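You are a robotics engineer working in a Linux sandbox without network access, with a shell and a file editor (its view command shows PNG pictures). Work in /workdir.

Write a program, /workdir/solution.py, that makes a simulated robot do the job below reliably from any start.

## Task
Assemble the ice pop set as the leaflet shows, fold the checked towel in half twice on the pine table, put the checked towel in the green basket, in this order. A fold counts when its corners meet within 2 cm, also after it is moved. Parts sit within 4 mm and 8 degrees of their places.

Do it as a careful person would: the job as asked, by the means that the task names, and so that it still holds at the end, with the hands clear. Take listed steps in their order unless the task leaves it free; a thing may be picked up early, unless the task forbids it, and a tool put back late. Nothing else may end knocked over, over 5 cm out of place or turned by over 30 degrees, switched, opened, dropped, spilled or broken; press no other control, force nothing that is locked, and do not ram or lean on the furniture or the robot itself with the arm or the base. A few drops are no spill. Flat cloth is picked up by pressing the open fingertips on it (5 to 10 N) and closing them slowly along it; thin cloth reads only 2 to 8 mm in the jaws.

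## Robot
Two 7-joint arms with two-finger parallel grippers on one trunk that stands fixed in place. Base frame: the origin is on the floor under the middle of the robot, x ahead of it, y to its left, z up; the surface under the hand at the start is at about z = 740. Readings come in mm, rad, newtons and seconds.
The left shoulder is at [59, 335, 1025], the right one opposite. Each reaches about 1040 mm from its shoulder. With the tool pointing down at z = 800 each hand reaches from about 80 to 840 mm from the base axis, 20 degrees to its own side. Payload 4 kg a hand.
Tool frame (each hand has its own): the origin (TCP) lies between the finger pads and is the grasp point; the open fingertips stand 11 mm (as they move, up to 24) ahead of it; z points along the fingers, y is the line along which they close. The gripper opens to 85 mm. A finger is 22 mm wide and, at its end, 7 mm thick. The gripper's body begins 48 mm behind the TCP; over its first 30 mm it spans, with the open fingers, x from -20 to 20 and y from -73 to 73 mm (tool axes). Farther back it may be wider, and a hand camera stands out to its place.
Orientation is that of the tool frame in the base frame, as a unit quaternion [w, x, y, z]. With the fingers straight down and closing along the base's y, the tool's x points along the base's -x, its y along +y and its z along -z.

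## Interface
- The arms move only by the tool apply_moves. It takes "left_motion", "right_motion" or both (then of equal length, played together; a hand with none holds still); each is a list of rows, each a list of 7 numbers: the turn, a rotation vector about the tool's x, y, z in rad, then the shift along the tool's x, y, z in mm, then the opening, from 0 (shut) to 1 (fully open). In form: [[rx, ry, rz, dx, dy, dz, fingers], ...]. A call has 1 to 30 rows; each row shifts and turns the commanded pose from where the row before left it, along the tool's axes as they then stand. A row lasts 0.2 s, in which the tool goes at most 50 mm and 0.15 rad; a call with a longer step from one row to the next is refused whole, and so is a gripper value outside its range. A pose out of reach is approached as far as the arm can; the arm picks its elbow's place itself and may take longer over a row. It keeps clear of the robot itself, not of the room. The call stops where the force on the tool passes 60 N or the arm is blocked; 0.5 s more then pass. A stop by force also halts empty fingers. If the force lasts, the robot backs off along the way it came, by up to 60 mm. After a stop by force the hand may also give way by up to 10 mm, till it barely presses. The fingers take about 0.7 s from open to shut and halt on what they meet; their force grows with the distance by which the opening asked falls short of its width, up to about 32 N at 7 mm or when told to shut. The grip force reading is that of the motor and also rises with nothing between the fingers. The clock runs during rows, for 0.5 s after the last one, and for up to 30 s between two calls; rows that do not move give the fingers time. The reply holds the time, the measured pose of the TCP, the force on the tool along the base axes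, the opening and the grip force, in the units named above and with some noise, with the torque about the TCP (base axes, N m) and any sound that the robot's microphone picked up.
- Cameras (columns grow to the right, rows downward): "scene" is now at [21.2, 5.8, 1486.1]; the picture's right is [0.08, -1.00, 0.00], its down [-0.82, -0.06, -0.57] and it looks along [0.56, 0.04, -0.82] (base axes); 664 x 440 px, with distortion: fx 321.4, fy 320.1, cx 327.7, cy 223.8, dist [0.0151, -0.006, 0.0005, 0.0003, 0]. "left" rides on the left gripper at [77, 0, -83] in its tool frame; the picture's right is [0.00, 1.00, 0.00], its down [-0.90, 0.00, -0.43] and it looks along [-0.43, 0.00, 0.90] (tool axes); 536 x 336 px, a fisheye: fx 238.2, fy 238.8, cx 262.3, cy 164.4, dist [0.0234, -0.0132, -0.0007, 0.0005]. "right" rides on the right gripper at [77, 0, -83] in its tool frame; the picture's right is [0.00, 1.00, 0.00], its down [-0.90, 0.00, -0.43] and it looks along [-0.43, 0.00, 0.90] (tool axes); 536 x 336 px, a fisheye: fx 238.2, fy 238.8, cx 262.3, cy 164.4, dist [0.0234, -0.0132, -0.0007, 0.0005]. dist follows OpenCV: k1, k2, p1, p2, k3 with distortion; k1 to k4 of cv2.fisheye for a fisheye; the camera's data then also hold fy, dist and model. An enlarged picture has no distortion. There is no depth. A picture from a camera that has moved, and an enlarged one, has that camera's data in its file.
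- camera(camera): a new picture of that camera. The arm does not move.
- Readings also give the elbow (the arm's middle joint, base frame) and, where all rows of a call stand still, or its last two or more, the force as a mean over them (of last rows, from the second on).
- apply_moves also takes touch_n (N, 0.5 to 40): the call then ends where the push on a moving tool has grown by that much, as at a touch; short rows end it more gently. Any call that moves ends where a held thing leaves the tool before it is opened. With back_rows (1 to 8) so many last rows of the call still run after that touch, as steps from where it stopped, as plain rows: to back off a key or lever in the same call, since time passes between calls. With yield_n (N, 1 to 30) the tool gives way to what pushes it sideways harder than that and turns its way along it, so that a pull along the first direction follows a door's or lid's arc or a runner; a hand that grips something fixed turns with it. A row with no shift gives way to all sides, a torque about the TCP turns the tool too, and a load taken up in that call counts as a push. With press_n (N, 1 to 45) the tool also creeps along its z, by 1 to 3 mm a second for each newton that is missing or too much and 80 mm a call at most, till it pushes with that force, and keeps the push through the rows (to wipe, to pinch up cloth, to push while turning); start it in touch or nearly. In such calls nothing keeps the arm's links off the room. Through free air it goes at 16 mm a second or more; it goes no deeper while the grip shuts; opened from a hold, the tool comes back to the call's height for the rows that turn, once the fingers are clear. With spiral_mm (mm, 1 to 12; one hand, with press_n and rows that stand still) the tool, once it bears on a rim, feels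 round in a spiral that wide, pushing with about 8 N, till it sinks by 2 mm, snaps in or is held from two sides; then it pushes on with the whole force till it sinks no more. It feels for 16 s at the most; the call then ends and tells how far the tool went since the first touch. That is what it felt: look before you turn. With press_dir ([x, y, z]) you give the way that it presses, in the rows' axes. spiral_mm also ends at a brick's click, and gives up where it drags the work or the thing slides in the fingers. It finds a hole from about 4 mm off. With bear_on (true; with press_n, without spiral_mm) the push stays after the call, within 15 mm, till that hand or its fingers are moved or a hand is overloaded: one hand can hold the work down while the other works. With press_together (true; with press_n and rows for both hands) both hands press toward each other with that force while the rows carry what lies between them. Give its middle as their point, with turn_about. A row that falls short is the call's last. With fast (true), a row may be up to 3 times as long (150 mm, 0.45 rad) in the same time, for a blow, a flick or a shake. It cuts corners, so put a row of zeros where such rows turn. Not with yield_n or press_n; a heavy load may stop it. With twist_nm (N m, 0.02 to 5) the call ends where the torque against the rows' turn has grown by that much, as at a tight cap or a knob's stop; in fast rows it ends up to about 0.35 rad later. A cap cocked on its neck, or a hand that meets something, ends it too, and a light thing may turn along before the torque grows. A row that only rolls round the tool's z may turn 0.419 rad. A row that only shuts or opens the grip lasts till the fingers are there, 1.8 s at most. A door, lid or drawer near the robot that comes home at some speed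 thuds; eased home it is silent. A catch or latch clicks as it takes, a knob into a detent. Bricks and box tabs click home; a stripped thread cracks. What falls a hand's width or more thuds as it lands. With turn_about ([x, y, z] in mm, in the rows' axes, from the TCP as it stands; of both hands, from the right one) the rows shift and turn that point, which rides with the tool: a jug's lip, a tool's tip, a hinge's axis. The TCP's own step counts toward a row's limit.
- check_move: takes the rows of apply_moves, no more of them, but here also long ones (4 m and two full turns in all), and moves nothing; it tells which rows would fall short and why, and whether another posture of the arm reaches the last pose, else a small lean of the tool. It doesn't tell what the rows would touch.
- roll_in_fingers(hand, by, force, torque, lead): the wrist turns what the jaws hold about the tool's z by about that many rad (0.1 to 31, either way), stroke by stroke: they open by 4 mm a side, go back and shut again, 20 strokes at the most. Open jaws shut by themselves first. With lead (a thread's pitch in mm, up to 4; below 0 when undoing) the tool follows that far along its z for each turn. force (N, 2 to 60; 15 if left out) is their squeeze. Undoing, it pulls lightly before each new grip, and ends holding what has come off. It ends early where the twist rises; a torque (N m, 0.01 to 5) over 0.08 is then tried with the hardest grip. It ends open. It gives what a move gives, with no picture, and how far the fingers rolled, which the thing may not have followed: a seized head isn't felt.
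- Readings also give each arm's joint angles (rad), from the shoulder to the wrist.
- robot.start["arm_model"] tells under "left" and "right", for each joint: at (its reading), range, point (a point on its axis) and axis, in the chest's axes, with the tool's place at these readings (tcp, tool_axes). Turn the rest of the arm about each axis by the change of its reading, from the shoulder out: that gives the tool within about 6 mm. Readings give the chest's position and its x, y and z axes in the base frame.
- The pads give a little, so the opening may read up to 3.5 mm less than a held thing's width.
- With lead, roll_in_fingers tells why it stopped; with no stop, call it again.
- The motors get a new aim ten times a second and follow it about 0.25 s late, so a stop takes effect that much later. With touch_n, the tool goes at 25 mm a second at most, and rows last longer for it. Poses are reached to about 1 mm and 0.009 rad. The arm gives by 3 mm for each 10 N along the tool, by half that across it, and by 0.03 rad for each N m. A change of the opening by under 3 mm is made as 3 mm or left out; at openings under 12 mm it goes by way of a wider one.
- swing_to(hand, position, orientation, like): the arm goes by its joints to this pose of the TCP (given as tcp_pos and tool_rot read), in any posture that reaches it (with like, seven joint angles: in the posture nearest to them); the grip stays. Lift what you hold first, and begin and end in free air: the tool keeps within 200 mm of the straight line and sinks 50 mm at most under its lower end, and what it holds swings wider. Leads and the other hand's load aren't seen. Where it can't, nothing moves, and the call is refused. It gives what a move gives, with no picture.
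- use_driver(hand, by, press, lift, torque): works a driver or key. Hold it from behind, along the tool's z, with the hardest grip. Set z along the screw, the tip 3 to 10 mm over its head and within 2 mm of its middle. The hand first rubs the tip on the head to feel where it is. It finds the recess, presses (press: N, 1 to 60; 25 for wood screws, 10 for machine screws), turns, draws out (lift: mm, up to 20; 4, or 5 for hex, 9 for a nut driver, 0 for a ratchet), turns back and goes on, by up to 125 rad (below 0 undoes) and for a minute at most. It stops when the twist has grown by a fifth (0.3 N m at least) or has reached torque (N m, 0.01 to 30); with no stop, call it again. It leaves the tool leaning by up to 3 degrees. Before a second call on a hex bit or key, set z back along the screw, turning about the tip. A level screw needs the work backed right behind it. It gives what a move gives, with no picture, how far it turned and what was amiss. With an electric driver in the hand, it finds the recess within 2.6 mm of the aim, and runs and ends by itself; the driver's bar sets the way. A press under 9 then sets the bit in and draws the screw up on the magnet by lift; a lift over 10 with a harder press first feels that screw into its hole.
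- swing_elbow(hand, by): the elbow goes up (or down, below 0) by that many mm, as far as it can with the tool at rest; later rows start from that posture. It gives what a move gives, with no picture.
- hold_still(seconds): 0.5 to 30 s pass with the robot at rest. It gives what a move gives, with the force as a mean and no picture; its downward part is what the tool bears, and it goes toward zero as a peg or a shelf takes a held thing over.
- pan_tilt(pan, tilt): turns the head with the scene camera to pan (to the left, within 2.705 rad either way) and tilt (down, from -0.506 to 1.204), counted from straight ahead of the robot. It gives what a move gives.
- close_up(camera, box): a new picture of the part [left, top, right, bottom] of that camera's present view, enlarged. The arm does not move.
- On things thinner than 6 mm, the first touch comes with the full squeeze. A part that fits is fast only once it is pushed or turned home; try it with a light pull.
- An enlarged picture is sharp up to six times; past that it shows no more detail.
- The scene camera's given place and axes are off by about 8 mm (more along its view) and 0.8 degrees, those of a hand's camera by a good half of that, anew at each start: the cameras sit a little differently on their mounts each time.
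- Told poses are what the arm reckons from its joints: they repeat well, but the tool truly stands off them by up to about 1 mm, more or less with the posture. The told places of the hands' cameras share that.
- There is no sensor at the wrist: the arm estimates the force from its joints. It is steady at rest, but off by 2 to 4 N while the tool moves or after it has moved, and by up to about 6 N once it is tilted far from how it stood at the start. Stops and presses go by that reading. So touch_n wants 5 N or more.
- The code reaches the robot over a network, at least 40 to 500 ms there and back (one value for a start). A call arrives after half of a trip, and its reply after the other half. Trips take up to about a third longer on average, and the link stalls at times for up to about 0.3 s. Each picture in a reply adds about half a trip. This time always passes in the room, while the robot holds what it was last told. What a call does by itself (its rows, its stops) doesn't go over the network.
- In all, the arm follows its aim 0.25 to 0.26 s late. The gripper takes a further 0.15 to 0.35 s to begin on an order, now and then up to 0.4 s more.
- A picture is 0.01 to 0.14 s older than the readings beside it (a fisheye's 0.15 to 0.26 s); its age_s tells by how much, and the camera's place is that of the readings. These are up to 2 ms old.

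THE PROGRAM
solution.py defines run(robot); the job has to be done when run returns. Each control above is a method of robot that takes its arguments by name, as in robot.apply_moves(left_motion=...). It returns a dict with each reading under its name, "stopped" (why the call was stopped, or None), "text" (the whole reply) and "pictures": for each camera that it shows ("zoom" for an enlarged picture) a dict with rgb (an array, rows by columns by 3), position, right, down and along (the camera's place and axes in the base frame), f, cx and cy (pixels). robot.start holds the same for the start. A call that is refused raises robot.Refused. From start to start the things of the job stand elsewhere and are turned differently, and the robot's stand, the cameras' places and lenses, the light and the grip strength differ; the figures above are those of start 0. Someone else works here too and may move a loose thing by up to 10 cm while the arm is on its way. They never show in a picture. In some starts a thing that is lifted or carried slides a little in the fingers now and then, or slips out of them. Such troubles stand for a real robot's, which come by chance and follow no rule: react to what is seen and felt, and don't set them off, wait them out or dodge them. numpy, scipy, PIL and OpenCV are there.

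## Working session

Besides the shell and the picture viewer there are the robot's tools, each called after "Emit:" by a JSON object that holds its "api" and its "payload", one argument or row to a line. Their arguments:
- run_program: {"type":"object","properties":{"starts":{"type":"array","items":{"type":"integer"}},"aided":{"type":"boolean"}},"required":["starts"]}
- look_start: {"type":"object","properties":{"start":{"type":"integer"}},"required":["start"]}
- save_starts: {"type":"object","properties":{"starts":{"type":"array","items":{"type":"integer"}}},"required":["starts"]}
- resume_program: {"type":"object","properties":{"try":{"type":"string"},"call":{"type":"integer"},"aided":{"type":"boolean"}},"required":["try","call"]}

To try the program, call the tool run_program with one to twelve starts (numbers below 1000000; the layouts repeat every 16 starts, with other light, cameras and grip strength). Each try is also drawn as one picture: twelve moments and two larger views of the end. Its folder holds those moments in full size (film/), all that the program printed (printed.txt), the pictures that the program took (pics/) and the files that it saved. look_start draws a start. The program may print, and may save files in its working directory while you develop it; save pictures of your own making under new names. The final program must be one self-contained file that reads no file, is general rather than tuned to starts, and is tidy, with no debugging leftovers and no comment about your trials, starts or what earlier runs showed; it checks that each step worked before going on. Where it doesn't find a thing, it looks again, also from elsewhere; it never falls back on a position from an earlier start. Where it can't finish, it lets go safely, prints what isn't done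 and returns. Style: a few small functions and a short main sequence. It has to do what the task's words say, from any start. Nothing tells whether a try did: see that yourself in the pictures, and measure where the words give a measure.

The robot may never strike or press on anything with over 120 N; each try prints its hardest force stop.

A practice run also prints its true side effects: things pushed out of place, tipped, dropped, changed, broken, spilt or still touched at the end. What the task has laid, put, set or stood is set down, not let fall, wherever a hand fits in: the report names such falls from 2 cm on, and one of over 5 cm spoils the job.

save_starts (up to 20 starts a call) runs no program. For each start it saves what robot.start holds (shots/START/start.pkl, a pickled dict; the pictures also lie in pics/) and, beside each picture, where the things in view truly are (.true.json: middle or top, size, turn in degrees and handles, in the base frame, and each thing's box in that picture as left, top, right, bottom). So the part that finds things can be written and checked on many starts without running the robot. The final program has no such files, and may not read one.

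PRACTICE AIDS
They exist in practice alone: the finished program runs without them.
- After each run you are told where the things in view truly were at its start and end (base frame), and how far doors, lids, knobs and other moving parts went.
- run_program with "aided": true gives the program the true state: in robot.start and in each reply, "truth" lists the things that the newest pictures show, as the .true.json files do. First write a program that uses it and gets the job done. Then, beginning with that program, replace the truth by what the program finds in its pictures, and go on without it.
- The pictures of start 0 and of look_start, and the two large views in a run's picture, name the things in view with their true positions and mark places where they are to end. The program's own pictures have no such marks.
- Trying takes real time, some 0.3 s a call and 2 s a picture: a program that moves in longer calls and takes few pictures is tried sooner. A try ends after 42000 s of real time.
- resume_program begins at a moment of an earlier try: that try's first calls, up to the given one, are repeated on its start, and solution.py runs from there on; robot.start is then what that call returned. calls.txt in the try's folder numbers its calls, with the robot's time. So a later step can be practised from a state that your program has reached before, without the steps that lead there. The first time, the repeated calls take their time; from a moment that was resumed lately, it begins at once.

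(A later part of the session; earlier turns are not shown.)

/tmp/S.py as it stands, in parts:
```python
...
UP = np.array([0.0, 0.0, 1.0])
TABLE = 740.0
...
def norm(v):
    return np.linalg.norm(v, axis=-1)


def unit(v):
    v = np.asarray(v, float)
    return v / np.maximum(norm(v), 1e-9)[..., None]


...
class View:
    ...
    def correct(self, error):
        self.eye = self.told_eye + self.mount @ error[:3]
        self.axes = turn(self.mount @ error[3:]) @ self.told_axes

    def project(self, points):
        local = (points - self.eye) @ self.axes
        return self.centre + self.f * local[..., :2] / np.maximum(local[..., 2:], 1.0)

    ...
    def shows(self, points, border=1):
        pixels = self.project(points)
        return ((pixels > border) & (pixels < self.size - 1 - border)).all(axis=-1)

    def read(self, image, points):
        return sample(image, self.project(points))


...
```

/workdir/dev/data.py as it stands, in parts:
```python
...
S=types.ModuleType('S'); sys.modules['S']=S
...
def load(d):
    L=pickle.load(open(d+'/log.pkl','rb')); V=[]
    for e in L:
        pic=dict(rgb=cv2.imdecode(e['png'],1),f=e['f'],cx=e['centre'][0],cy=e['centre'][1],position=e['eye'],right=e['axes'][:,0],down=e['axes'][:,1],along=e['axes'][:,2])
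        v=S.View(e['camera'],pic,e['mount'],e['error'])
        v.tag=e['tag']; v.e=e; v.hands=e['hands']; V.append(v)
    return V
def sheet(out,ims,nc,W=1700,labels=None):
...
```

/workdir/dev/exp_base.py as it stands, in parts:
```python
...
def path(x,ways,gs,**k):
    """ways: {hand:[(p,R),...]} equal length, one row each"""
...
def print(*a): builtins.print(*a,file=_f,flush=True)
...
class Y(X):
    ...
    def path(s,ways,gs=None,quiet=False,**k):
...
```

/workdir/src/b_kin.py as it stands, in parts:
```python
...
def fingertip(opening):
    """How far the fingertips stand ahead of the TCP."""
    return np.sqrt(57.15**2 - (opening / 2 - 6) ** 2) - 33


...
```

Emit:
{"api": "run_program", "payload": {
  "starts": [16,17,18,20,21,23,24,25,27,28,29,30],
  "aided": true
}}

```text
start 16: the program ran to its end; ended at 58 s after 65 calls; force stops 0; side effects: none; picture: runs/010_start16/film.png
truly, at the start (base frame, mm): ice pop rack middle [349.0, 328.0, 765.0], turned -87.0 degrees; ice pop mold middle [440.0, 379.0, 790.0], turned 166.0 degrees; red pop stick middle [599.0, 382.0, 784.0], turned -156.0 degrees; ice pop mold middle [541.0, 518.0, 781.0], turned 151.0 degrees; orange pop stick middle [619.0, 504.0, 784.0], turned -91.0 degrees; ice pop mold middle [565.0, 309.0, 790.0], turned -104.0 degrees; green pop stick middle [642.0, 214.0, 784.0], turned 94.0 degrees; ice pop mold middle [572.0, 192.0, 756.0], turned 174.0 degrees; purple pop stick middle [404.0, 508.0, 784.0], turned -136.0 degrees; small yellow funnel middle [485.0, 279.0, 776.0], turned -14.0 degrees; checked towel middle [419.0, -76.0, 741.0], its own corners [[246.0, 157.0, 741.0], [285.0, -331.0, 744.0], [591.0, -312.0, 741.0], [560.0, 180.0, 741.0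]], 98% lying open; pine table top [660.0, 555.0, 740.0], turned 90.0 degrees; towel basket top [848.0, 31.0, 744.0], turned -93.0 degrees; drying board middle [500.0, 370.0, 771.0], turned -90.0 degrees; blue tub middle [555.0, 595.0, 762.0], turned -90.0 degrees; white clothespin middle [430.0, 595.0, 748.0], turned -87.0 degrees
truly, at the end (base frame, mm): ice pop rack middle [349.0, 328.0, 765.0], turned -87.0 degrees; ice pop mold middle [440.0, 379.0, 790.0], turned 166.0 degrees; red pop stick middle [599.0, 382.0, 784.0], turned -156.0 degrees; ice pop mold middle [541.0, 518.0, 781.0], turned 151.0 degrees; orange pop stick middle [619.0, 504.0, 784.0], turned -91.0 degrees; ice pop mold middle [565.0, 309.0, 790.0], turned -104.0 degrees; green pop stick middle [642.0, 214.0, 784.0], turned 94.0 degrees; ice pop mold middle [572.0, 192.0, 756.0], turned 174.0 degrees; purple pop stick middle [404.0, 508.0, 784.0], turned -136.0 degrees; small yellow funnel middle [485.0, 279.0, 776.0], turned -14.0 degrees; checked towel middle [419.0, -76.0, 741.0], its own corners [[246.0, 157.0, 741.0], [285.0, -331.0, 744.0], [591.0, -312.0, 741.0], [560.0, 180.0, 741.0]], 98% lying open; pine table top [660.0, 555.0, 740.0], turned 90.0 degrees; towel basket top [848.0, 31.0, 744.0], turned -93.0 degrees; drying board middle [500.0, 370.0, 771.0], turned -90.0 degrees; white clothespin middle [430.0, 595.0, 748.0], turned -87.0 degrees; blue tub middle [555.0, 595.0, 762.0], turned -90.0 degrees

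start 17: the program ran to its end; ended at 81 s after 66 calls; force stops 0; side effects: none; picture: runs/010_start17/film.png
truly, at the start (base frame, mm): ice pop rack middle [307.0, 303.0, 765.0], turned -87.0 degrees; ice pop mold middle [440.0, 407.0, 780.0], turned -75.0 degrees; red pop stick middle [627.0, 205.0, 784.0], turned 101.0 degrees; ice pop mold middle [498.0, 361.0, 790.0], turned 28.0 degrees; orange pop stick middle [438.0, 292.0, 769.0], turned -46.0 degrees; ice pop mold middle [558.0, 265.0, 790.0], turned -58.0 degrees; green pop stick middle [640.0, 114.0, 784.0], turned 66.0 degrees; ice pop mold middle [379.0, 116.0, 780.0], turned 138.0 degrees; purple pop stick middle [600.0, 392.0, 784.0], turned 140.0 degrees; small yellow funnel middle [550.0, 136.0, 772.0], turned 109.0 degrees; checked towel middle [417.0, -188.0, 741.0], its own corners [[248.0, 49.0, 741.0], [278.0, -441.0, 744.0], [585.0, -427.0, 741.0], [563.0, 65.0, 741.0]], 98% lying open; pine table top [660.0, 455.0, 740.0], turned 90.0 degrees; towel basket top [812.0, -161.0, 744.0], turned -98.0 degrees; drying board middle [500.0, 270.0, 771.0], turned -90.0 degrees; green basket middle [812.0, -161.0, 765.0], turned -98.0 degrees; white clothespin middle [430.0, 495.0, 748.0], turned -87.0 degrees
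truly, at the end (base frame, mm): ice pop rack middle [307.0, 303.0, 765.0], turned -87.0 degrees; ice pop mold middle [440.0, 407.0, 780.0], turned -75.0 degrees; red pop stick middle [627.0, 205.0, 784.0], turned 101.0 degrees; ice pop mold middle [498.0, 361.0, 790.0], turned 28.0 degrees; orange pop stick middle [438.0, 292.0, 769.0], turned -46.0 degrees; ice pop mold middle [558.0, 265.0, 790.0], turned -58.0 degrees; green pop stick middle [640.0, 114.0, 784.0], turned 66.0 degrees; ice pop mold middle [379.0, 116.0, 780.0], turned 138.0 degrees; purple pop stick middle [600.0, 392.0, 784.0], turned 140.0 degrees; small yellow funnel middle [550.0, 136.0, 772.0], turned 109.0 degrees; checked towel middle [417.0, -188.0, 741.0], its own corners [[248.0, 49.0, 741.0], [278.0, -441.0, 744.0], [585.0, -427.0, 741.0], [563.0, 65.0, 741.0]], 98% lying open; pine table top [660.0, 455.0, 740.0], turned 90.0 degrees; towel basket top [812.0, -161.0, 744.0], turned -98.0 degrees; drying board middle [500.0, 270.0, 771.0], turned -90.0 degrees; white clothespin middle [430.0, 495.0, 748.0], turned -87.0 degrees; blue tub middle [555.0, 495.0, 762.0], turned -90.0 degrees

start 18: the program ran to its end; ended at 68 s after 66 calls; force stops 0; side effects: none; picture: runs/010_start18/film.png
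truly, at the start (base frame, mm): ice pop rack middle [406.0, 126.0, 765.0], turned -92.0 degrees; ice pop mold middle [750.0, 244.0, 780.0], turned 81.0 degrees; red pop stick middle [552.0, 25.0, 784.0], turned -161.0 degrees; ice pop mold middle [781.0, 120.0, 780.0], turned -37.0 degrees; orange pop stick middle [730.0, 179.0, 784.0], turned 86.0 degrees; ice pop mold middle [572.0, 168.0, 790.0], turned -124.0 degrees; green pop stick middle [605.0, 90.0, 769.0], turned -130.0 degrees; ice pop mold middle [719.0, -17.0, 780.0], turned -30.0 degrees; purple pop stick middle [592.0, 237.0, 769.0], turned 83.0 degrees; small yellow funnel middle [501.0, 329.0, 766.0], turned -177.0 degrees; checked towel middle [524.0, -266.0, 741.0], its own corners [[373.0, -18.0, 741.0], [367.0, -508.0, 744.0], [674.0, -517.0, 741.0], [688.0, -24.0, 741.0]], 99% lying open; pine table top [760.0, 355.0, 740.0], turned 90.0 degrees; towel basket top [948.0, -230.0, 744.0], turned -115.0 degrees; drying board middle [600.0, 170.0, 771.0], turned -90.0 degrees; green clothespin middle [470.0, 395.0, 748.0], turned -95.0 degrees; white clothespin middle [530.0, 395.0, 748.0], turned -87.0 degrees
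truly, at the end (base frame, mm): ice pop rack middle [406.0, 126.0, 765.0], turned -92.0 degrees; ice pop mold middle [750.0, 244.0, 780.0], turned 81.0 degrees; red pop stick middle [552.0, 25.0, 784.0], turned -161.0 degrees; ice pop mold middle [781.0, 120.0, 780.0], turned -37.0 degrees; orange pop stick middle [730.0, 179.0, 784.0], turned 86.0 degrees; ice pop mold middle [572.0, 168.0, 790.0], turned -124.0 degrees; green pop stick middle [605.0, 90.0, 769.0], turned -130.0 degrees; ice pop mold middle [719.0, -17.0, 780.0], turned -30.0 degrees; purple pop stick middle [592.0, 237.0, 769.0], turned 83.0 degrees; small yellow funnel middle [501.0, 329.0, 766.0], turned -177.0 degrees; checked towel middle [524.0, -266.0, 741.0], its own corners [[373.0, -18.0, 741.0], [367.0, -508.0, 744.0], [674.0, -517.0, 741.0], [688.0, -24.0, 741.0]], 99% lying open; pine table top [760.0, 355.0, 740.0], turned 90.0 degrees; towel basket top [948.0, -230.0, 744.0], turned -115.0 degrees; green clothespin middle [470.0, 395.0, 748.0], turned -95.0 degrees; red clothespin middle [410.0, 395.0, 748.0], turned -84.0 degrees; white clothespin middle [530.0, 395.0, 748.0], turned -87.0 degrees

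start 20: the program ran to its end; ended at 53 s after 66 calls; force stops 0; side effects: none; picture: runs/010_start20/film.png
truly, at the start (base frame, mm): ice pop rack middle [359.0, 257.0, 765.0], turned -74.0 degrees; ice pop mold middle [476.0, 132.0, 790.0], turned 108.0 degrees; red pop stick middle [622.0, 189.0, 798.0], turned -90.0 degrees; ice pop mold middle [545.0, 140.0, 790.0], turned -105.0 degrees; orange pop stick middle [622.0, 313.0, 798.0], turned -90.0 degrees; ice pop mold middle [459.0, 251.0, 790.0], turned 5.0 degrees; green pop stick middle [684.0, 250.0, 784.0], turned -167.0 degrees; ice pop mold middle [651.0, 35.0, 780.0], turned -34.0 degrees; purple pop stick middle [694.0, 158.0, 784.0], turned 6.0 degrees; small yellow funnel middle [489.0, 313.0, 776.0], turned -21.0 degrees; checked towel middle [489.0, -232.0, 741.0], its own corners [[343.0, 19.0, 741.0], [328.0, -471.0, 744.0], [634.0, -485.0, 741.0], [657.0, 7.0, 741.0]], 97% lying open; pine table top [710.0, 405.0, 740.0], turned 90.0 degrees; towel basket top [849.0, -189.0, 744.0], turned -69.0 degrees; drying board middle [550.0, 220.0, 771.0], turned -90.0 degrees; white clothespin middle [480.0, 445.0, 748.0], turned -87.0 degrees; green clothespin middle [420.0, 445.0, 748.0], turned -95.0 degrees
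truly, at the end (base frame, mm): ice pop rack middle [359.0, 257.0, 765.0], turned -74.0 degrees; ice pop mold middle [476.0, 132.0, 790.0], turned 108.0 degrees; red pop stick middle [622.0, 189.0, 798.0], turned -90.0 degrees; ice pop mold middle [545.0, 140.0, 790.0], turned -105.0 degrees; orange pop stick middle [622.0, 313.0, 798.0], turned -90.0 degrees; ice pop mold middle [459.0, 251.0, 790.0], turned 5.0 degrees; green pop stick middle [684.0, 250.0, 784.0], turned -167.0 degrees; ice pop mold middle [651.0, 35.0, 780.0], turned -34.0 degrees; purple pop stick middle [694.0, 158.0, 784.0], turned 6.0 degrees; small yellow funnel middle [489.0, 313.0, 776.0], turned -21.0 degrees; checked towel middle [489.0, -232.0, 741.0], its own corners [[343.0, 19.0, 741.0], [328.0, -471.0, 744.0], [634.0, -485.0, 741.0], [657.0, 7.0, 741.0]], 97% lying open; pine table top [710.0, 405.0, 740.0], turned 90.0 degrees; towel basket top [849.0, -189.0, 744.0], turned -69.0 degrees; drying board middle [550.0, 220.0, 771.0], turned -90.0 degrees; white clothespin middle [480.0, 445.0, 748.0], turned -87.0 degrees; green clothespin middle [420.0, 445.0, 748.0], turned -95.0 degrees

start 21: the program ran to its end; ended at 63 s after 66 calls; force stops 0; side effects: none; picture: runs/010_start21/film.png
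truly, at the start (base frame, mm): ice pop rack middle [314.0, 304.0, 765.0], turned -96.0 degrees; ice pop mold middle [686.0, 149.0, 780.0], turned 141.0 degrees; red pop stick middle [547.0, 361.0, 769.0], turned -20.0 degrees; ice pop mold middle [677.0, 417.0, 780.0], turned 156.0 degrees; orange pop stick middle [432.0, 294.0, 769.0], turned -25.0 degrees; ice pop mold middle [446.0, 413.0, 780.0], turned -53.0 degrees; green pop stick middle [400.0, 118.0, 784.0], turned -79.0 degrees; ice pop mold middle [670.0, 266.0, 780.0], turned -139.0 degrees; purple pop stick middle [477.0, 220.0, 769.0], turned 120.0 degrees; small yellow funnel middle [473.0, 129.0, 771.0], turned 45.0 degrees; checked towel middle [426.0, -206.0, 741.0], its own corners [[262.0, 34.0, 741.0], [281.0, -456.0, 744.0], [588.0, -449.0, 741.0], [577.0, 44.0, 741.0]], 98% lying open; pine table top [660.0, 455.0, 740.0], turned 90.0 degrees; towel basket top [766.0, -121.0, 744.0], turned -94.0 degrees; drying board middle [500.0, 270.0, 771.0], turned -90.0 degrees; white clothespin middle [430.0, 495.0, 748.0], turned -87.0 degrees; blue tub middle [555.0, 495.0, 762.0], turned -90.0 degrees
truly, at the end (base frame, mm): ice pop rack middle [314.0, 304.0, 765.0], turned -96.0 degrees; ice pop mold middle [686.0, 149.0, 780.0], turned 141.0 degrees; red pop stick middle [547.0, 361.0, 769.0], turned -20.0 degrees; ice pop mold middle [677.0, 417.0, 780.0], turned 156.0 degrees; orange pop stick middle [432.0, 294.0, 769.0], turned -25.0 degrees; ice pop mold middle [446.0, 413.0, 780.0], turned -53.0 degrees; green pop stick middle [400.0, 118.0, 784.0], turned -79.0 degrees; ice pop mold middle [670.0, 266.0, 780.0], turned -139.0 degrees; purple pop stick middle [477.0, 220.0, 769.0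], turned 120.0 degrees; small yellow funnel middle [473.0, 129.0, 771.0], turned 45.0 degrees; checked towel middle [426.0, -206.0, 741.0], its own corners [[262.0, 34.0, 741.0], [281.0, -456.0, 744.0], [588.0, -449.0, 741.0], [577.0, 44.0, 741.0]], 98% lying open; pine table top [660.0, 455.0, 740.0], turned 90.0 degrees; towel basket top [766.0, -121.0, 744.0], turned -94.0 degrees; drying board middle [500.0, 270.0, 771.0], turned -90.0 degrees; white clothespin middle [430.0, 495.0, 748.0], turned -87.0 degrees; blue tub middle [555.0, 495.0, 762.0], turned -90.0 degrees

start 23: the program ran to its end; ended at 52 s after 65 calls; force stops 0; side effects: none; picture: runs/010_start23/film.png
truly, at the start (base frame, mm): ice pop rack middle [326.0, 301.0, 765.0], turned -89.0 degrees; ice pop mold middle [448.0, 324.0, 790.0], turned 123.0 degrees; red pop stick middle [516.0, 288.0, 769.0], turned 1.0 degrees; ice pop mold middle [714.0, 410.0, 780.0], turned 112.0 degrees; orange pop stick middle [376.0, 406.0, 763.0], turned -118.0 degrees; ice pop mold middle [594.0, 150.0, 780.0], turned 157.0 degrees; green pop stick middle [543.0, 382.0, 769.0], turned -25.0 degrees; ice pop mold middle [423.0, 149.0, 780.0], turned -29.0 degrees; purple pop stick middle [636.0, 234.0, 784.0], turned -21.0 degrees; small yellow funnel middle [439.0, 231.0, 776.0], turned 69.0 degrees; checked towel middle [434.0, -133.0, 741.0], its own corners [[278.0, 112.0, 741.0], [282.0, -378.0, 744.0], [589.0, -381.0, 741.0], [593.0, 112.0, 741.0]], 98% lying open; pine table top [660.0, 505.0, 740.0], turned 90.0 degrees; towel basket top [817.0, -65.0, 744.0], turned -107.0 degrees; drying board middle [500.0, 320.0, 771.0], turned -90.0 degrees; blue tub middle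 [555.0, 545.0, 762.0], turned -90.0 degrees; white clothespin middle [430.0, 545.0, 748.0], turned -87.0 degrees
truly, at the end (base frame, mm): ice pop rack middle [326.0, 301.0, 765.0], turned -89.0 degrees; ice pop mold middle [448.0, 324.0, 790.0], turned 123.0 degrees; red pop stick middle [516.0, 288.0, 769.0], turned 1.0 degrees; ice pop mold middle [714.0, 410.0, 780.0], turned 112.0 degrees; orange pop stick middle [376.0, 406.0, 763.0], turned -118.0 degrees; ice pop mold middle [594.0, 150.0, 780.0], turned 157.0 degrees; green pop stick middle [543.0, 382.0, 769.0], turned -25.0 degrees; ice pop mold middle [423.0, 149.0, 780.0], turned -29.0 degrees; purple pop stick middle [636.0, 234.0, 784.0], turned -21.0 degrees; small yellow funnel middle [439.0, 231.0, 776.0], turned 69.0 degrees; checked towel middle [434.0, -133.0, 741.0], its own corners [[278.0, 112.0, 741.0], [282.0, -378.0, 744.0], [589.0, -381.0, 741.0], [593.0, 112.0, 741.0]], 98% lying open; pine table top [660.0, 505.0, 740.0], turned 90.0 degrees; towel basket top [817.0, -65.0, 744.0], turned -107.0 degrees; drying board middle [500.0, 320.0, 771.0], turned -90.0 degrees; white clothespin middle [430.0, 545.0, 748.0], turned -87.0 degrees; blue tub middle [555.0, 545.0, 762.0], turned -90.0 degrees

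start 24: the program ran to its end; ended at 46 s after 65 calls; force stops 0; side effects: none; picture: runs/010_start24/film.png
truly, at the start (base frame, mm): ice pop rack middle [378.0, 357.0, 765.0], turned -85.0 degrees; ice pop mold middle [556.0, 310.0, 790.0], turned -139.0 degrees; red pop stick middle [602.0, 394.0, 769.0], turned -108.0 degrees; ice pop mold middle [476.0, 444.0, 790.0], turned -90.0 degrees; orange pop stick middle [628.0, 479.0, 769.0], turned -131.0 degrees; ice pop mold middle [616.0, 107.0, 757.0], turned -171.0 degrees; green pop stick middle [690.0, 337.0, 784.0], turned 155.0 degrees; ice pop mold middle [602.0, 210.0, 756.0], turned 180.0 degrees; purple pop stick middle [515.0, 216.0, 784.0], turned -177.0 degrees; small yellow funnel middle [481.0, 367.0, 776.0], turned 29.0 degrees; checked towel middle [478.0, -110.0, 741.0], its own corners [[332.0, 141.0, 741.0], [316.0, -349.0, 744.0], [623.0, -363.0, 741.0], [646.0, 129.0, 741.0]], 97% lying open; pine table top [710.0, 555.0, 740.0], turned 90.0 degrees; towel basket top [809.0, -70.0, 744.0], turned -84.0 degrees; drying board middle [550.0, 370.0, 771.0], turned -90.0 degrees; white clothespin middle [480.0, 595.0, 748.0], turned -87.0 degrees; green clothespin middle [420.0, 595.0, 748.0], turned -95.0 degrees
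truly, at the end (base frame, mm): ice pop rack middle [378.0, 357.0, 765.0], turned -85.0 degrees; ice pop mold middle [556.0, 310.0, 790.0], turned -139.0 degrees; red pop stick middle [602.0, 394.0, 769.0], turned -108.0 degrees; ice pop mold middle [476.0, 444.0, 790.0], turned -90.0 degrees; orange pop stick middle [628.0, 479.0, 769.0], turned -131.0 degrees; ice pop mold middle [616.0, 107.0, 757.0], turned -171.0 degrees; green pop stick middle [690.0, 337.0, 784.0], turned 155.0 degrees; ice pop mold middle [602.0, 210.0, 756.0], turned 180.0 degrees; purple pop stick middle [515.0, 216.0, 784.0], turned -177.0 degrees; small yellow funnel middle [481.0, 367.0, 776.0], turned 29.0 degrees; checked towel middle [478.0, -110.0, 741.0], its own corners [[332.0, 141.0, 741.0], [316.0, -349.0, 744.0], [623.0, -363.0, 741.0], [646.0, 129.0, 741.0]], 97% lying open; pine table top [710.0, 555.0, 740.0], turned 90.0 degrees; towel basket top [809.0, -70.0, 744.0], turned -84.0 degrees; drying board middle [550.0, 370.0, 771.0], turned -90.0 degrees; white clothespin middle [480.0, 595.0, 748.0], turned -87.0 degrees; green clothespin middle [420.0, 595.0, 748.0], turned -95.0 degrees

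start 25: the program ran to its end; ended at 75 s after 66 calls; force stops 0; side effects: none; picture: runs/010_start25/film.png
truly, at the start (base frame, mm): ice pop rack middle [297.0, 289.0, 765.0], turned -93.0 degrees; ice pop mold middle [418.0, 170.0, 790.0], turned 134.0 degrees; red pop stick middle [632.0, 144.0, 784.0], turned -145.0 degrees; ice pop mold middle [392.0, 111.0, 780.0], turned -79.0 degrees; orange pop stick middle [709.0, 358.0, 763.0], turned 111.0 degrees; ice pop mold middle [420.0, 368.0, 790.0], turned 171.0 degrees; green pop stick middle [509.0, 204.0, 769.0], turned 36.0 degrees; ice pop mold middle [648.0, 231.0, 780.0], turned 115.0 degrees; purple pop stick middle [599.0, 354.0, 763.0], turned 109.0 degrees; small yellow funnel middle [412.0, 256.0, 776.0], turned 52.0 degrees; checked towel middle [429.0, -188.0, 741.0], its own corners [[254.0, 44.0, 741.0], [296.0, -444.0, 744.0], [603.0, -423.0, 741.0], [568.0, 69.0, 741.0]], 98% lying open; pine table top [660.0, 455.0, 740.0], turned 90.0 degrees; towel basket top [768.0, -128.0, 744.0], turned -71.0 degrees; drying board middle [493.0, 279.0, 771.0], turned -89.0 degrees; blue tub middle [555.0, 495.0, 762.0], turned -90.0 degrees; white clothespin middle [430.0, 495.0, 748.0], turned -87.0 degrees
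truly, at the end (base frame, mm): ice pop rack middle [297.0, 289.0, 765.0], turned -93.0 degrees; ice pop mold middle [418.0, 170.0, 790.0], turned 134.0 degrees; red pop stick middle [632.0, 144.0, 784.0], turned -145.0 degrees; ice pop mold middle [392.0, 111.0, 780.0], turned -79.0 degrees; orange pop stick middle [709.0, 358.0, 763.0], turned 111.0 degrees; ice pop mold middle [420.0, 368.0, 790.0], turned 171.0 degrees; green pop stick middle [509.0, 204.0, 769.0], turned 36.0 degrees; ice pop mold middle [648.0, 231.0, 780.0], turned 115.0 degrees; purple pop stick middle [599.0, 354.0, 763.0], turned 109.0 degrees; small yellow funnel middle [412.0, 256.0, 776.0], turned 52.0 degrees; checked towel middle [429.0, -188.0, 741.0], its own corners [[254.0, 44.0, 741.0], [296.0, -444.0, 744.0], [603.0, -423.0, 741.0], [568.0, 69.0, 741.0]], 98% lying open; pine table top [660.0, 455.0, 740.0], turned 90.0 degrees; towel basket top [768.0, -128.0, 744.0], turned -71.0 degrees; drying board middle [493.0, 279.0, 771.0], turned -89.0 degrees; white clothespin middle [430.0, 495.0, 748.0], turned -87.0 degrees; blue tub middle [555.0, 495.0, 762.0], turned -90.0 degrees

start 27: the program ran to its end; ended at 80 s after 65 calls; force stops 0; side effects: none; picture: runs/010_start27/film.png
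truly, at the start (base frame, mm): ice pop rack middle [276.0, 319.0, 765.0], turned -93.0 degrees; ice pop mold middle [463.0, 409.0, 790.0], turned -123.0 degrees; red pop stick middle [587.0, 152.0, 784.0], turned 134.0 degrees; ice pop mold middle [386.0, 354.0, 790.0], turned 24.0 degrees; orange pop stick middle [389.0, 417.0, 769.0], turned 170.0 degrees; ice pop mold middle [602.0, 317.0, 780.0], turned -52.0 degrees; green pop stick middle [547.0, 243.0, 759.0], turned 85.0 degrees; ice pop mold middle [466.0, 174.0, 780.0], turned -125.0 degrees; purple pop stick middle [565.0, 393.0, 784.0], turned -128.0 degrees; small yellow funnel middle [382.0, 258.0, 776.0], turned -90.0 degrees; checked towel middle [381.0, -118.0, 741.0], its own corners [[219.0, 124.0, 741.0], [234.0, -366.0, 745.0], [541.0, -363.0, 741.0], [534.0, 131.0, 741.0]], 98% lying open; pine table top [610.0, 505.0, 740.0], turned 90.0 degrees; towel basket top [709.0, -132.0, 744.0], turned -81.0 degrees; blue tub middle [505.0, 545.0, 762.0], turned -90.0 degrees; white clothespin middle [380.0, 545.0, 748.0], turned -87.0 degrees; drying board middle [450.0, 320.0, 771.0], turned -90.0 degrees
truly, at the end (base frame, mm): ice pop rack middle [276.0, 319.0, 765.0], turned -93.0 degrees; ice pop mold middle [463.0, 409.0, 790.0], turned -123.0 degrees; red pop stick middle [587.0, 152.0, 784.0], turned 134.0 degrees; ice pop mold middle [386.0, 354.0, 790.0], turned 24.0 degrees; orange pop stick middle [389.0, 417.0, 769.0], turned 170.0 degrees; ice pop mold middle [602.0, 317.0, 780.0], turned -52.0 degrees; green pop stick middle [547.0, 243.0, 759.0], turned 85.0 degrees; ice pop mold middle [466.0, 174.0, 780.0], turned -125.0 degrees; purple pop stick middle [565.0, 393.0, 784.0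], turned -128.0 degrees; small yellow funnel middle [382.0, 258.0, 776.0], turned -90.0 degrees; checked towel middle [381.0, -118.0, 741.0], its own corners [[219.0, 124.0, 741.0], [234.0, -366.0, 745.0], [541.0, -363.0, 741.0], [534.0, 131.0, 741.0]], 98% lying open; pine table top [610.0, 505.0, 740.0], turned 90.0 degrees; towel basket top [709.0, -132.0, 744.0], turned -81.0 degrees; drying board middle [450.0, 320.0, 771.0], turned -90.0 degrees; ice pop leaflet middle [768.0, 288.0, 873.0], turned -84.0 degrees; blue tub middle [505.0, 545.0, 762.0], turned -90.0 degrees

start 28: the program ran to its end; ended at 48 s after 65 calls; force stops 0; side effects: none; picture: runs/010_start28/film.png
truly, at the start (base frame, mm): ice pop rack middle [306.0, 298.0, 765.0], turned -88.0 degrees; ice pop mold middle [421.0, 338.0, 790.0], turned 21.0 degrees; red pop stick middle [572.0, 289.0, 798.0], turned -90.0 degrees; ice pop mold middle [489.0, 431.0, 790.0], turned 101.0 degrees; orange pop stick middle [498.0, 290.0, 769.0], turned -154.0 degrees; ice pop mold middle [550.0, 207.0, 790.0], turned -163.0 degrees; green pop stick middle [634.0, 385.0, 784.0], turned -127.0 degrees; ice pop mold middle [366.0, 401.0, 773.0], turned -75.0 degrees; purple pop stick middle [628.0, 254.0, 784.0], turned -78.0 degrees; small yellow funnel middle [395.0, 209.0, 772.0], turned 78.0 degrees; checked towel middle [421.0, -100.0, 741.0], its own corners [[259.0, 141.0, 741.0], [275.0, -349.0, 744.0], [582.0, -344.0, 741.0], [573.0, 150.0, 741.0]], 98% lying open; pine table top [660.0, 505.0, 740.0], turned 90.0 degrees; towel basket top [847.0, -77.0, 744.0], turned -114.0 degrees; drying board middle [500.0, 320.0, 771.0], turned -90.0 degrees; blue tub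 middle [555.0, 545.0, 762.0], turned -90.0 degrees; white clothespin middle [430.0, 545.0, 748.0], turned -87.0 degrees
truly, at the end (base frame, mm): ice pop rack middle [306.0, 298.0, 765.0], turned -88.0 degrees; ice pop mold middle [421.0, 338.0, 790.0], turned 21.0 degrees; red pop stick middle [572.0, 289.0, 798.0], turned -90.0 degrees; ice pop mold middle [489.0, 431.0, 790.0], turned 101.0 degrees; orange pop stick middle [498.0, 290.0, 769.0], turned -154.0 degrees; ice pop mold middle [550.0, 207.0, 790.0], turned -163.0 degrees; green pop stick middle [634.0, 385.0, 784.0], turned -127.0 degrees; ice pop mold middle [366.0, 401.0, 773.0], turned -75.0 degrees; purple pop stick middle [628.0, 254.0, 784.0], turned -78.0 degrees; small yellow funnel middle [395.0, 209.0, 772.0], turned 78.0 degrees; checked towel middle [421.0, -100.0, 741.0], its own corners [[259.0, 141.0, 741.0], [275.0, -349.0, 744.0], [582.0, -344.0, 741.0], [573.0, 150.0, 741.0]], 98% lying open; pine table top [660.0, 505.0, 740.0], turned 90.0 degrees; towel basket top [847.0, -77.0, 744.0], turned -114.0 degrees; drying board middle [500.0, 320.0, 771.0], turned -90.0 degrees; white clothespin middle [430.0, 545.0, 748.0], turned -87.0 degrees; blue tub middle [555.0, 545.0, 762.0], turned -90.0 degrees

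start 29: the program ran to its end; ended at 59 s after 66 calls; force stops 0; side effects: none; picture: runs/010_start29/film.png
truly, at the start (base frame, mm): ice pop rack middle [319.0, 228.0, 765.0], turned 97.0 degrees; ice pop mold middle [636.0, 155.0, 780.0], turned -162.0 degrees; red pop stick middle [470.0, 138.0, 784.0], turned 71.0 degrees; ice pop mold middle [434.0, 212.0, 790.0], turned 114.0 degrees; orange pop stick middle [641.0, 259.0, 784.0], turned -93.0 degrees; ice pop mold middle [567.0, 417.0, 781.0], turned -3.0 degrees; green pop stick middle [418.0, 389.0, 759.0], turned 161.0 degrees; ice pop mold middle [415.0, 76.0, 757.0], turned 88.0 degrees; purple pop stick middle [612.0, 322.0, 784.0], turned 63.0 degrees; small yellow funnel middle [413.0, 287.0, 776.0], turned -45.0 degrees; checked towel middle [425.0, -176.0, 741.0], its own corners [[252.0, 58.0, 741.0], [291.0, -431.0, 744.0], [597.0, -412.0, 741.0], [566.0, 80.0, 741.0]], 98% lying open; pine table top [660.0, 455.0, 740.0], turned 90.0 degrees; towel basket top [801.0, -102.0, 744.0], turned -80.0 degrees; drying board middle [489.0, 266.0, 771.0], turned -91.0 degrees; blue tub middle [555.0, 496.0, 762.0], turned -90.0 degrees; white clothespin middle [430.0, 495.0, 748.0], turned -87.0 degrees
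truly, at the end (base frame, mm): ice pop rack middle [319.0, 228.0, 765.0], turned 97.0 degrees; ice pop mold middle [636.0, 155.0, 780.0], turned -162.0 degrees; red pop stick middle [470.0, 138.0, 784.0], turned 71.0 degrees; ice pop mold middle [434.0, 212.0, 790.0], turned 114.0 degrees; orange pop stick middle [641.0, 259.0, 784.0], turned -93.0 degrees; ice pop mold middle [567.0, 417.0, 781.0], turned -3.0 degrees; green pop stick middle [418.0, 389.0, 759.0], turned 161.0 degrees; ice pop mold middle [415.0, 76.0, 757.0], turned 88.0 degrees; purple pop stick middle [612.0, 322.0, 784.0], turned 63.0 degrees; small yellow funnel middle [413.0, 287.0, 776.0], turned -45.0 degrees; checked towel middle [425.0, -176.0, 741.0], its own corners [[252.0, 58.0, 741.0], [291.0, -431.0, 744.0], [597.0, -412.0, 741.0], [566.0, 80.0, 741.0]], 98% lying open; pine table top [660.0, 455.0, 740.0], turned 90.0 degrees; towel basket top [801.0, -102.0, 744.0], turned -80.0 degrees; drying board middle [489.0, 266.0, 771.0], turned -91.0 degrees; white clothespin middle [430.0, 495.0, 748.0], turned -87.0 degrees; blue tub middle [555.0, 496.0, 762.0], turned -90.0 degrees

start 30: the program ran to its end; ended at 67 s after 65 calls; force stops 0; side effects: none; picture: runs/010_start30/film.png
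truly, at the start (base frame, mm): ice pop rack middle [382.0, 342.0, 765.0], turned -80.0 degrees; ice pop mold middle [495.0, 436.0, 790.0], turned 50.0 degrees; red pop stick middle [548.0, 308.0, 769.0], turned 157.0 degrees; ice pop mold middle [736.0, 290.0, 780.0], turned 147.0 degrees; orange pop stick middle [691.0, 430.0, 784.0], turned -84.0 degrees; ice pop mold middle [489.0, 345.0, 790.0], turned 76.0 degrees; green pop stick middle [679.0, 215.0, 784.0], turned 169.0 degrees; ice pop mold middle [540.0, 166.0, 780.0], turned -55.0 degrees; purple pop stick middle [616.0, 428.0, 798.0], turned -5.0 degrees; small yellow funnel middle [482.0, 258.0, 776.0], turned -90.0 degrees; checked towel middle [482.0, -157.0, 741.0], its own corners [[343.0, 98.0, 741.0], [314.0, -391.0, 744.0], [620.0, -414.0, 741.0], [657.0, 77.0, 741.0]], 98% lying open; pine table top [710.0, 505.0, 740.0], turned 90.0 degrees; towel basket top [779.0, -96.0, 744.0], turned -94.0 degrees; white clothespin middle [480.0, 545.0, 748.0], turned -87.0 degrees; green clothespin middle [420.0, 545.0, 748.0], turned -95.0 degrees; red clothespin middle [360.0, 545.0, 748.0], turned -84.0 degrees
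truly, at the end (base frame, mm): ice pop rack middle [382.0, 342.0, 765.0], turned -80.0 degrees; ice pop mold middle [495.0, 436.0, 790.0], turned 50.0 degrees; red pop stick middle [548.0, 308.0, 769.0], turned 157.0 degrees; ice pop mold middle [736.0, 290.0, 780.0], turned 147.0 degrees; orange pop stick middle [691.0, 430.0, 784.0], turned -84.0 degrees; ice pop mold middle [489.0, 345.0, 790.0], turned 76.0 degrees; green pop stick middle [679.0, 215.0, 784.0], turned 169.0 degrees; ice pop mold middle [540.0, 166.0, 780.0], turned -55.0 degrees; purple pop stick middle [616.0, 428.0, 798.0], turned -5.0 degrees; small yellow funnel middle [482.0, 258.0, 776.0], turned -90.0 degrees; checked towel middle [482.0, -157.0, 741.0], its own corners [[343.0, 98.0, 741.0], [314.0, -391.0, 744.0], [620.0, -414.0, 741.0], [657.0, 77.0, 741.0]], 98% lying open; pine table top [710.0, 505.0, 740.0], turned 90.0 degrees; towel basket top [779.0, -96.0, 744.0], turned -94.0 degrees; drying board middle [550.0, 320.0, 771.0], turned -90.0 degrees; white clothespin middle [480.0, 545.0, 748.0], turned -87.0 degrees; green clothespin middle [420.0, 545.0, 748.0], turned -95.0 degrees
```

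```bash
cd /workdir; cat runs/010_*/out.txt | cut -c1-200 | head -30
cat > src/d_calib.py <<'E'


# ---------------------------------------------------------------- correcting the cameras

def table_grid(low, high, pitch, z=TABLE + 1):
    x, y = np.meshgrid(*[np.arange(a, b, pitch) for a, b in zip(low, high)], indexing="ij")
    return np.stack([x, y, np.full(x.shape, z)], axis=-1)


def matched_marks(views, half, search, pitch=1.25):
    """Pixels (marks x views x 2, NaN if not found) of well-textured spots on the table."""
    grid = table_grid((180, -580), (880, 640), pitch)
    half, search = int(half / pitch), int(search / pitch)
    plans, steepness = [], []
    for view in views:
        plan = np.log(view.read(view.rgb[..., 1].astype(np.float32), grid) + 10)
        plans.append(cv2.GaussianBlur(plan, (0, 0), 1) - cv2.GaussianBlur(plan, (0, 0), 8))
        steep = (unit(view.eye - grid)[..., 2] * view.shows(grid)).astype(np.float32)
        steepness.append(cv2.erode(steep, np.ones((2 * (half + search) + 1,) * 2), borderValue=0))
    best = np.argmax(steepness, axis=0)
    texture = np.take_along_axis(np.array([cv2.cornerMinEigenVal(p, 9) for p in plans]), best[None], 0)[0]
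    usable = (np.sum(np.array(steepness) > 0.45, axis=0) > 2) & (texture > 3e-6)
    peaks = np.argwhere(usable & (texture == ndimage.maximum_filter(texture * usable, 17)))
    pixels = np.full((len(peaks), len(views), 2), np.nan)
    for n, (i, j) in enumerate(peaks):
        patch = plans[best[i, j]][i - half:i + half + 1, j - half:j + half + 1]
        for k, view in enumerate(views):
            if steepness[k][i, j] < 0.45:
                continue
            r = half + search
            score = cv2.matchTemplate(plans[k][i - r:i + r + 1, j - r:j + r + 1], patch, cv2.TM_CCOEFF_NORMED)
            a, b = np.unravel_index(score.argmax(), score.shape)
            if score[a, b] > 0.6 and 0 < min(a, b) and max(a, b) < 2 * search:
                shift = [a + summit(*score[a - 1:a + 2, b]), b + summit(*score[a, b - 1:b + 2]), search]
                pixels[n, k] = view.project(grid[i, j] + (np.array(shift) - search) * pitch)
    return pixels[np.isfinite(pixels[..., 0]).sum(axis=1) > 2]


def summit(before, at, after):
    """Where the parabola through three neighbouring values peaks, from the middle one."""
    return 0.5 * (before - after) / np.minimum(before - 2 * at + after, -1e-9)


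def calibrate(views, error):
    """Corrects error (six numbers a camera) so that all views agree on the marks on the table."""
    cameras = sorted({view.camera for view in views})
    expected = np.tile([6.0, 6.0, 6.0, 0.01, 0.01, 0.01], len(cameras))

    def misses(guess, pixels, weight):
        for camera, values in zip(cameras, (guess * expected).reshape(-1, 6)):
            error[camera] = values
        for view in views:
            view.correct(error[view.camera])
        eyes = np.array([view.eye for view in views])
        rays = np.stack([view.rays(pixels[:, k]) for k, view in enumerate(views)], axis=1)
        across = np.eye(3) - rays[..., :, None] * rays[..., None, :]
        level = 0.02 * np.outer(UP, UP)
        matrix = np.einsum("nk,nkij->nij", weight, across) + level + 1e-6 * np.eye(3)
        target = np.einsum("nk,nkij,kj->ni", weight, across, eyes) + level @ UP * (TABLE + 1)
        marks = np.linalg.solve(matrix, target[..., None])[..., 0]
        return np.einsum("nkij,nkj->nki", across, marks[:, None] - eyes), marks[:, 2] - TABLE - 1

    def cost(guess, pixels, weight, flat):
        miss, height = misses(guess, pixels, weight)
        return np.concatenate([(miss * np.sqrt(weight)[..., None]).ravel(), 0.3 * flat * height, guess])

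    guess = np.zeros(len(expected))
    for half, search, scales in ((45, 26, (8, 5, 3, 2)), (16, 8, (2, 1, 0.7)), (14, 5, (0.7, 0.5))):
        pixels = matched_marks(views, half, search)
        found = np.isfinite(pixels[..., 0])
        pixels, weight = np.nan_to_num(pixels), found.astype(float)
        for scale in scales:
            miss, height = misses(guess, pixels, weight)
            weight = found / (1 + (norm(miss) / scale) ** 2) ** 2 + 1e-4 * found
            flat = 1 / (1 + (height / (2 * scale)) ** 2)
            guess = least_squares(cost, guess, args=(pixels, weight, flat), max_nfev=4).x
    miss = norm(misses(guess, pixels, weight)[0])
    return [int(np.sum(found[:, k] & (miss[:, k] < 1))) for k in range(len(views))], np.median(miss[found])
E
cat > dev/t_cal.py <<'E'
import sys,time; sys.path.insert(0,'/workdir/dev')
from data import *
for d in sys.argv[1:]:
    V=load(d); A=[v for v in V if v.tag in('cal','survey')]
    err={}; t=time.time(); r=S.calibrate(A,err)
    print(d[-7:],r[0],round(r[1],2),f'{time.time()-t:.0f}s',*[f"{c[0]} {np.round(e[:3],1)} {np.round(np.degrees(e[3:]),2)}" for c,e in err.items()])
    pickle.dump(err,open(d+'/err.pkl','wb'))
E
python3 dev/t_cal.py runs/009_* runs/010_*
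```

```text
_start0 [241, 134, 261, 372, 323, 264, 140, 266, 377, 201, 42, 20, 155] 0.3 9s l [ 1.4  3.5 -3.8] [0.34 0.1  0.52] r [-8.1 -1.6  5.2] [-0.52 -0.24 -0.26] s [-8.  -1.1  5.9] [-0.9   0.17  0.73]
_start7 [371, 121, 214, 380, 340, 307, 121, 223, 381, 162, 144, 25, 22] 0.25 9s l [ 2.   1.8 -9.1] [0.34 0.07 0.43] r [-8.6  0.3  6.1] [-0.13 -0.15  0.11] s [  9.6   6.9 -11. ] [0.04 0.31 0.32]
start16 [378, 226, 361, 388, 335, 281, 205, 364, 384, 238, 123, 218] 0.22 9s l [ 2.2  0.6 -3.6] [-0.09  0.26 -0.02] r [-1.5 -1.7  2. ] [-0.31  0.32  0.3 ] s [ 6.5 -0.4 -9.3] [-0.2  -0.21 -0.13]
start17 [369, 135, 271, 351, 359, 365, 136, 294, 392, 169, 34, 41] 0.23 9s l [-4.8 -0.9  5.1] [-0.47  0.38 -0.21] r [ 7.1 -3.4 -8.3] [ 0.05 -0.47  0.14] s [-1.6 -1.6  6.2] [-0.1   0.22 -0.17]
start18 [316, 154, 216, 287, 254, 322, 56, 241, 332, 78, 36, 66] 0.23 8s l [  3.2  -1.4 -10.1] [-0.11 -0.41 -0.03] r [-0.6 -1.5 -2.3] [-0.13 -0.37  0.13] s [  4.9   2.9 -10.9] [0.68 0.36 0.46]
start20 [307, 124, 239, 324, 307, 354, 71, 272, 357, 114, 27, 102] 0.31 8s l [ 3.2  2.4 -2.4] [-0.43 -0.19 -0.11] r [-3.2 -2.1  0.3] [-0.1   0.31 -0.21] s [  1.6   2.1 -13. ] [-0.47  0.6  -0.3 ]
start21 [338, 127, 236, 350, 353, 372, 109, 254, 370, 138, 33, 112] 0.23 8s l [-2.7  1.3  8.3] [-0.03  0.45 -0.27] r [ 6.2 -2.1 -9.9] [0.03 0.05 0.23] s [ 2.  -0.4 -0.1] [-0.46  0.01  0.53]
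start23 [219, 158, 312, 381, 352, 308, 155, 311, 382, 185, 30, 158] 0.26 9s l [-1.8  2.6 -1.9] [-0.59 -0.11  0.32] r [-3.8  6.6  4.7] [-0.16 -0.2  -0.18] s [-2.1  2.6 -7.8] [ 0.   -0.87 -0.09]
start24 [378, 197, 330, 371, 312, 294, 175, 319, 364, 191, 84, 171] 0.27 9s l [  1.7   1.3 -17. ] [-0.1   0.16  0.21] r [-1.7  0.1  2.7] [0.16 0.4  0.66] s [1.5 1.  2.9] [0.07 0.13 0.2 ]
start25 [357, 161, 253, 344, 353, 351, 113, 269, 379, 159, 23, 113] 0.27 8s l [ 1.2 -3.2  1.2] [-0.05 -0.29 -0.71] r [4.  2.  2.5] [ 0.13 -0.12 -0.14] s [ 1.9 -1.2 -1. ] [ 0.66 -0.26  0.13]
start27 [348, 138, 307, 370, 344, 298, 152, 326, 377, 214, 56, 160] 0.26 8s l [-7.8  2.2 10.8] [-0.3   0.12 -0.34] r [-0.2  2.2  4.3] [-0.11 -0.25 -0.23] s [-0.6 -8.5  9.1] [-0.16  0.1  -0.65]
start28 [363, 110, 207, 367, 345, 284, 173, 352, 382, 91, 110, 112] 0.4 9s l [ 2.   3.8 -3.4] [0.3  0.22 0.28] r [2.2 0.  7.2] [ 0.01 -0.78 -0.57] s [-1.3  0.8  7.1] [-0.83 -0.56 -0.29]
start29 [335, 149, 268, 344, 353, 348, 1, 271, 389, 168, 31, 127] 0.31 9s l [1.  1.2 0.6] [ 0.13 -0.38  0.03] r [-2.8  0.2  0.5] [0.05 0.06 0.18] s [-2.5 -3.7 -2.6] [0.12 0.02 0.32]
start30 [376, 178, 289, 380, 347, 315, 159, 290, 378, 142, 28, 151] 0.27 9s l [ 0.9 -0.2  2.5] [ 0.24 -0.04 -0.47] r [ 3.8  2.6 -3.8] [-0.06 -0.28 -0.1 ] s [-10.7  -0.2  16.1] [ 0.67 -0.33  0.69]
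```

```bash
cd /workdir; cat > /tmp/t.py <<'E'
import sys,time; sys.path.insert(0,'/workdir/dev')
from data import *
ims=[];lab=[]
for d in ['010_start24','010_start27','010_start18','010_start21','010_start17','010_start25']:
    V=load('runs/'+d); err=pickle.load(open('runs/'+d+'/err.pkl','rb'))
    v=[v for v in V if v.tag=='survey' and v.camera=='left'][-1]
    p,R,w=v.hands['left']; im=cv2.resize((255*(v.rgb/255.)**0.5).astype(np.uint8),None,fx=2,fy=2,interpolation=cv2.INTER_CUBIC)
    for e,col in((np.zeros(6),(255,0,0)),(err['left'],(0,255,0))):
        v.correct(e)
        for s in(1,-1):
            t=S.fingertip(w); P=np.array([[11,s*w/2,t-37.5],[11,s*w/2,t],[-11,s*w/2,t],[-11,s*w/2,t-37.5]])@R.T+p
            cv2.polylines(im,[np.int32((v.project(P)*2+.5)*16)],False,col,1,cv2.LINE_AA,4)
    ims.append(im[620:]); lab.append(d)
sheet('a.png',ims,2,labels=lab)
E
python3 /tmp/t.py
```

```text
(no output)
```

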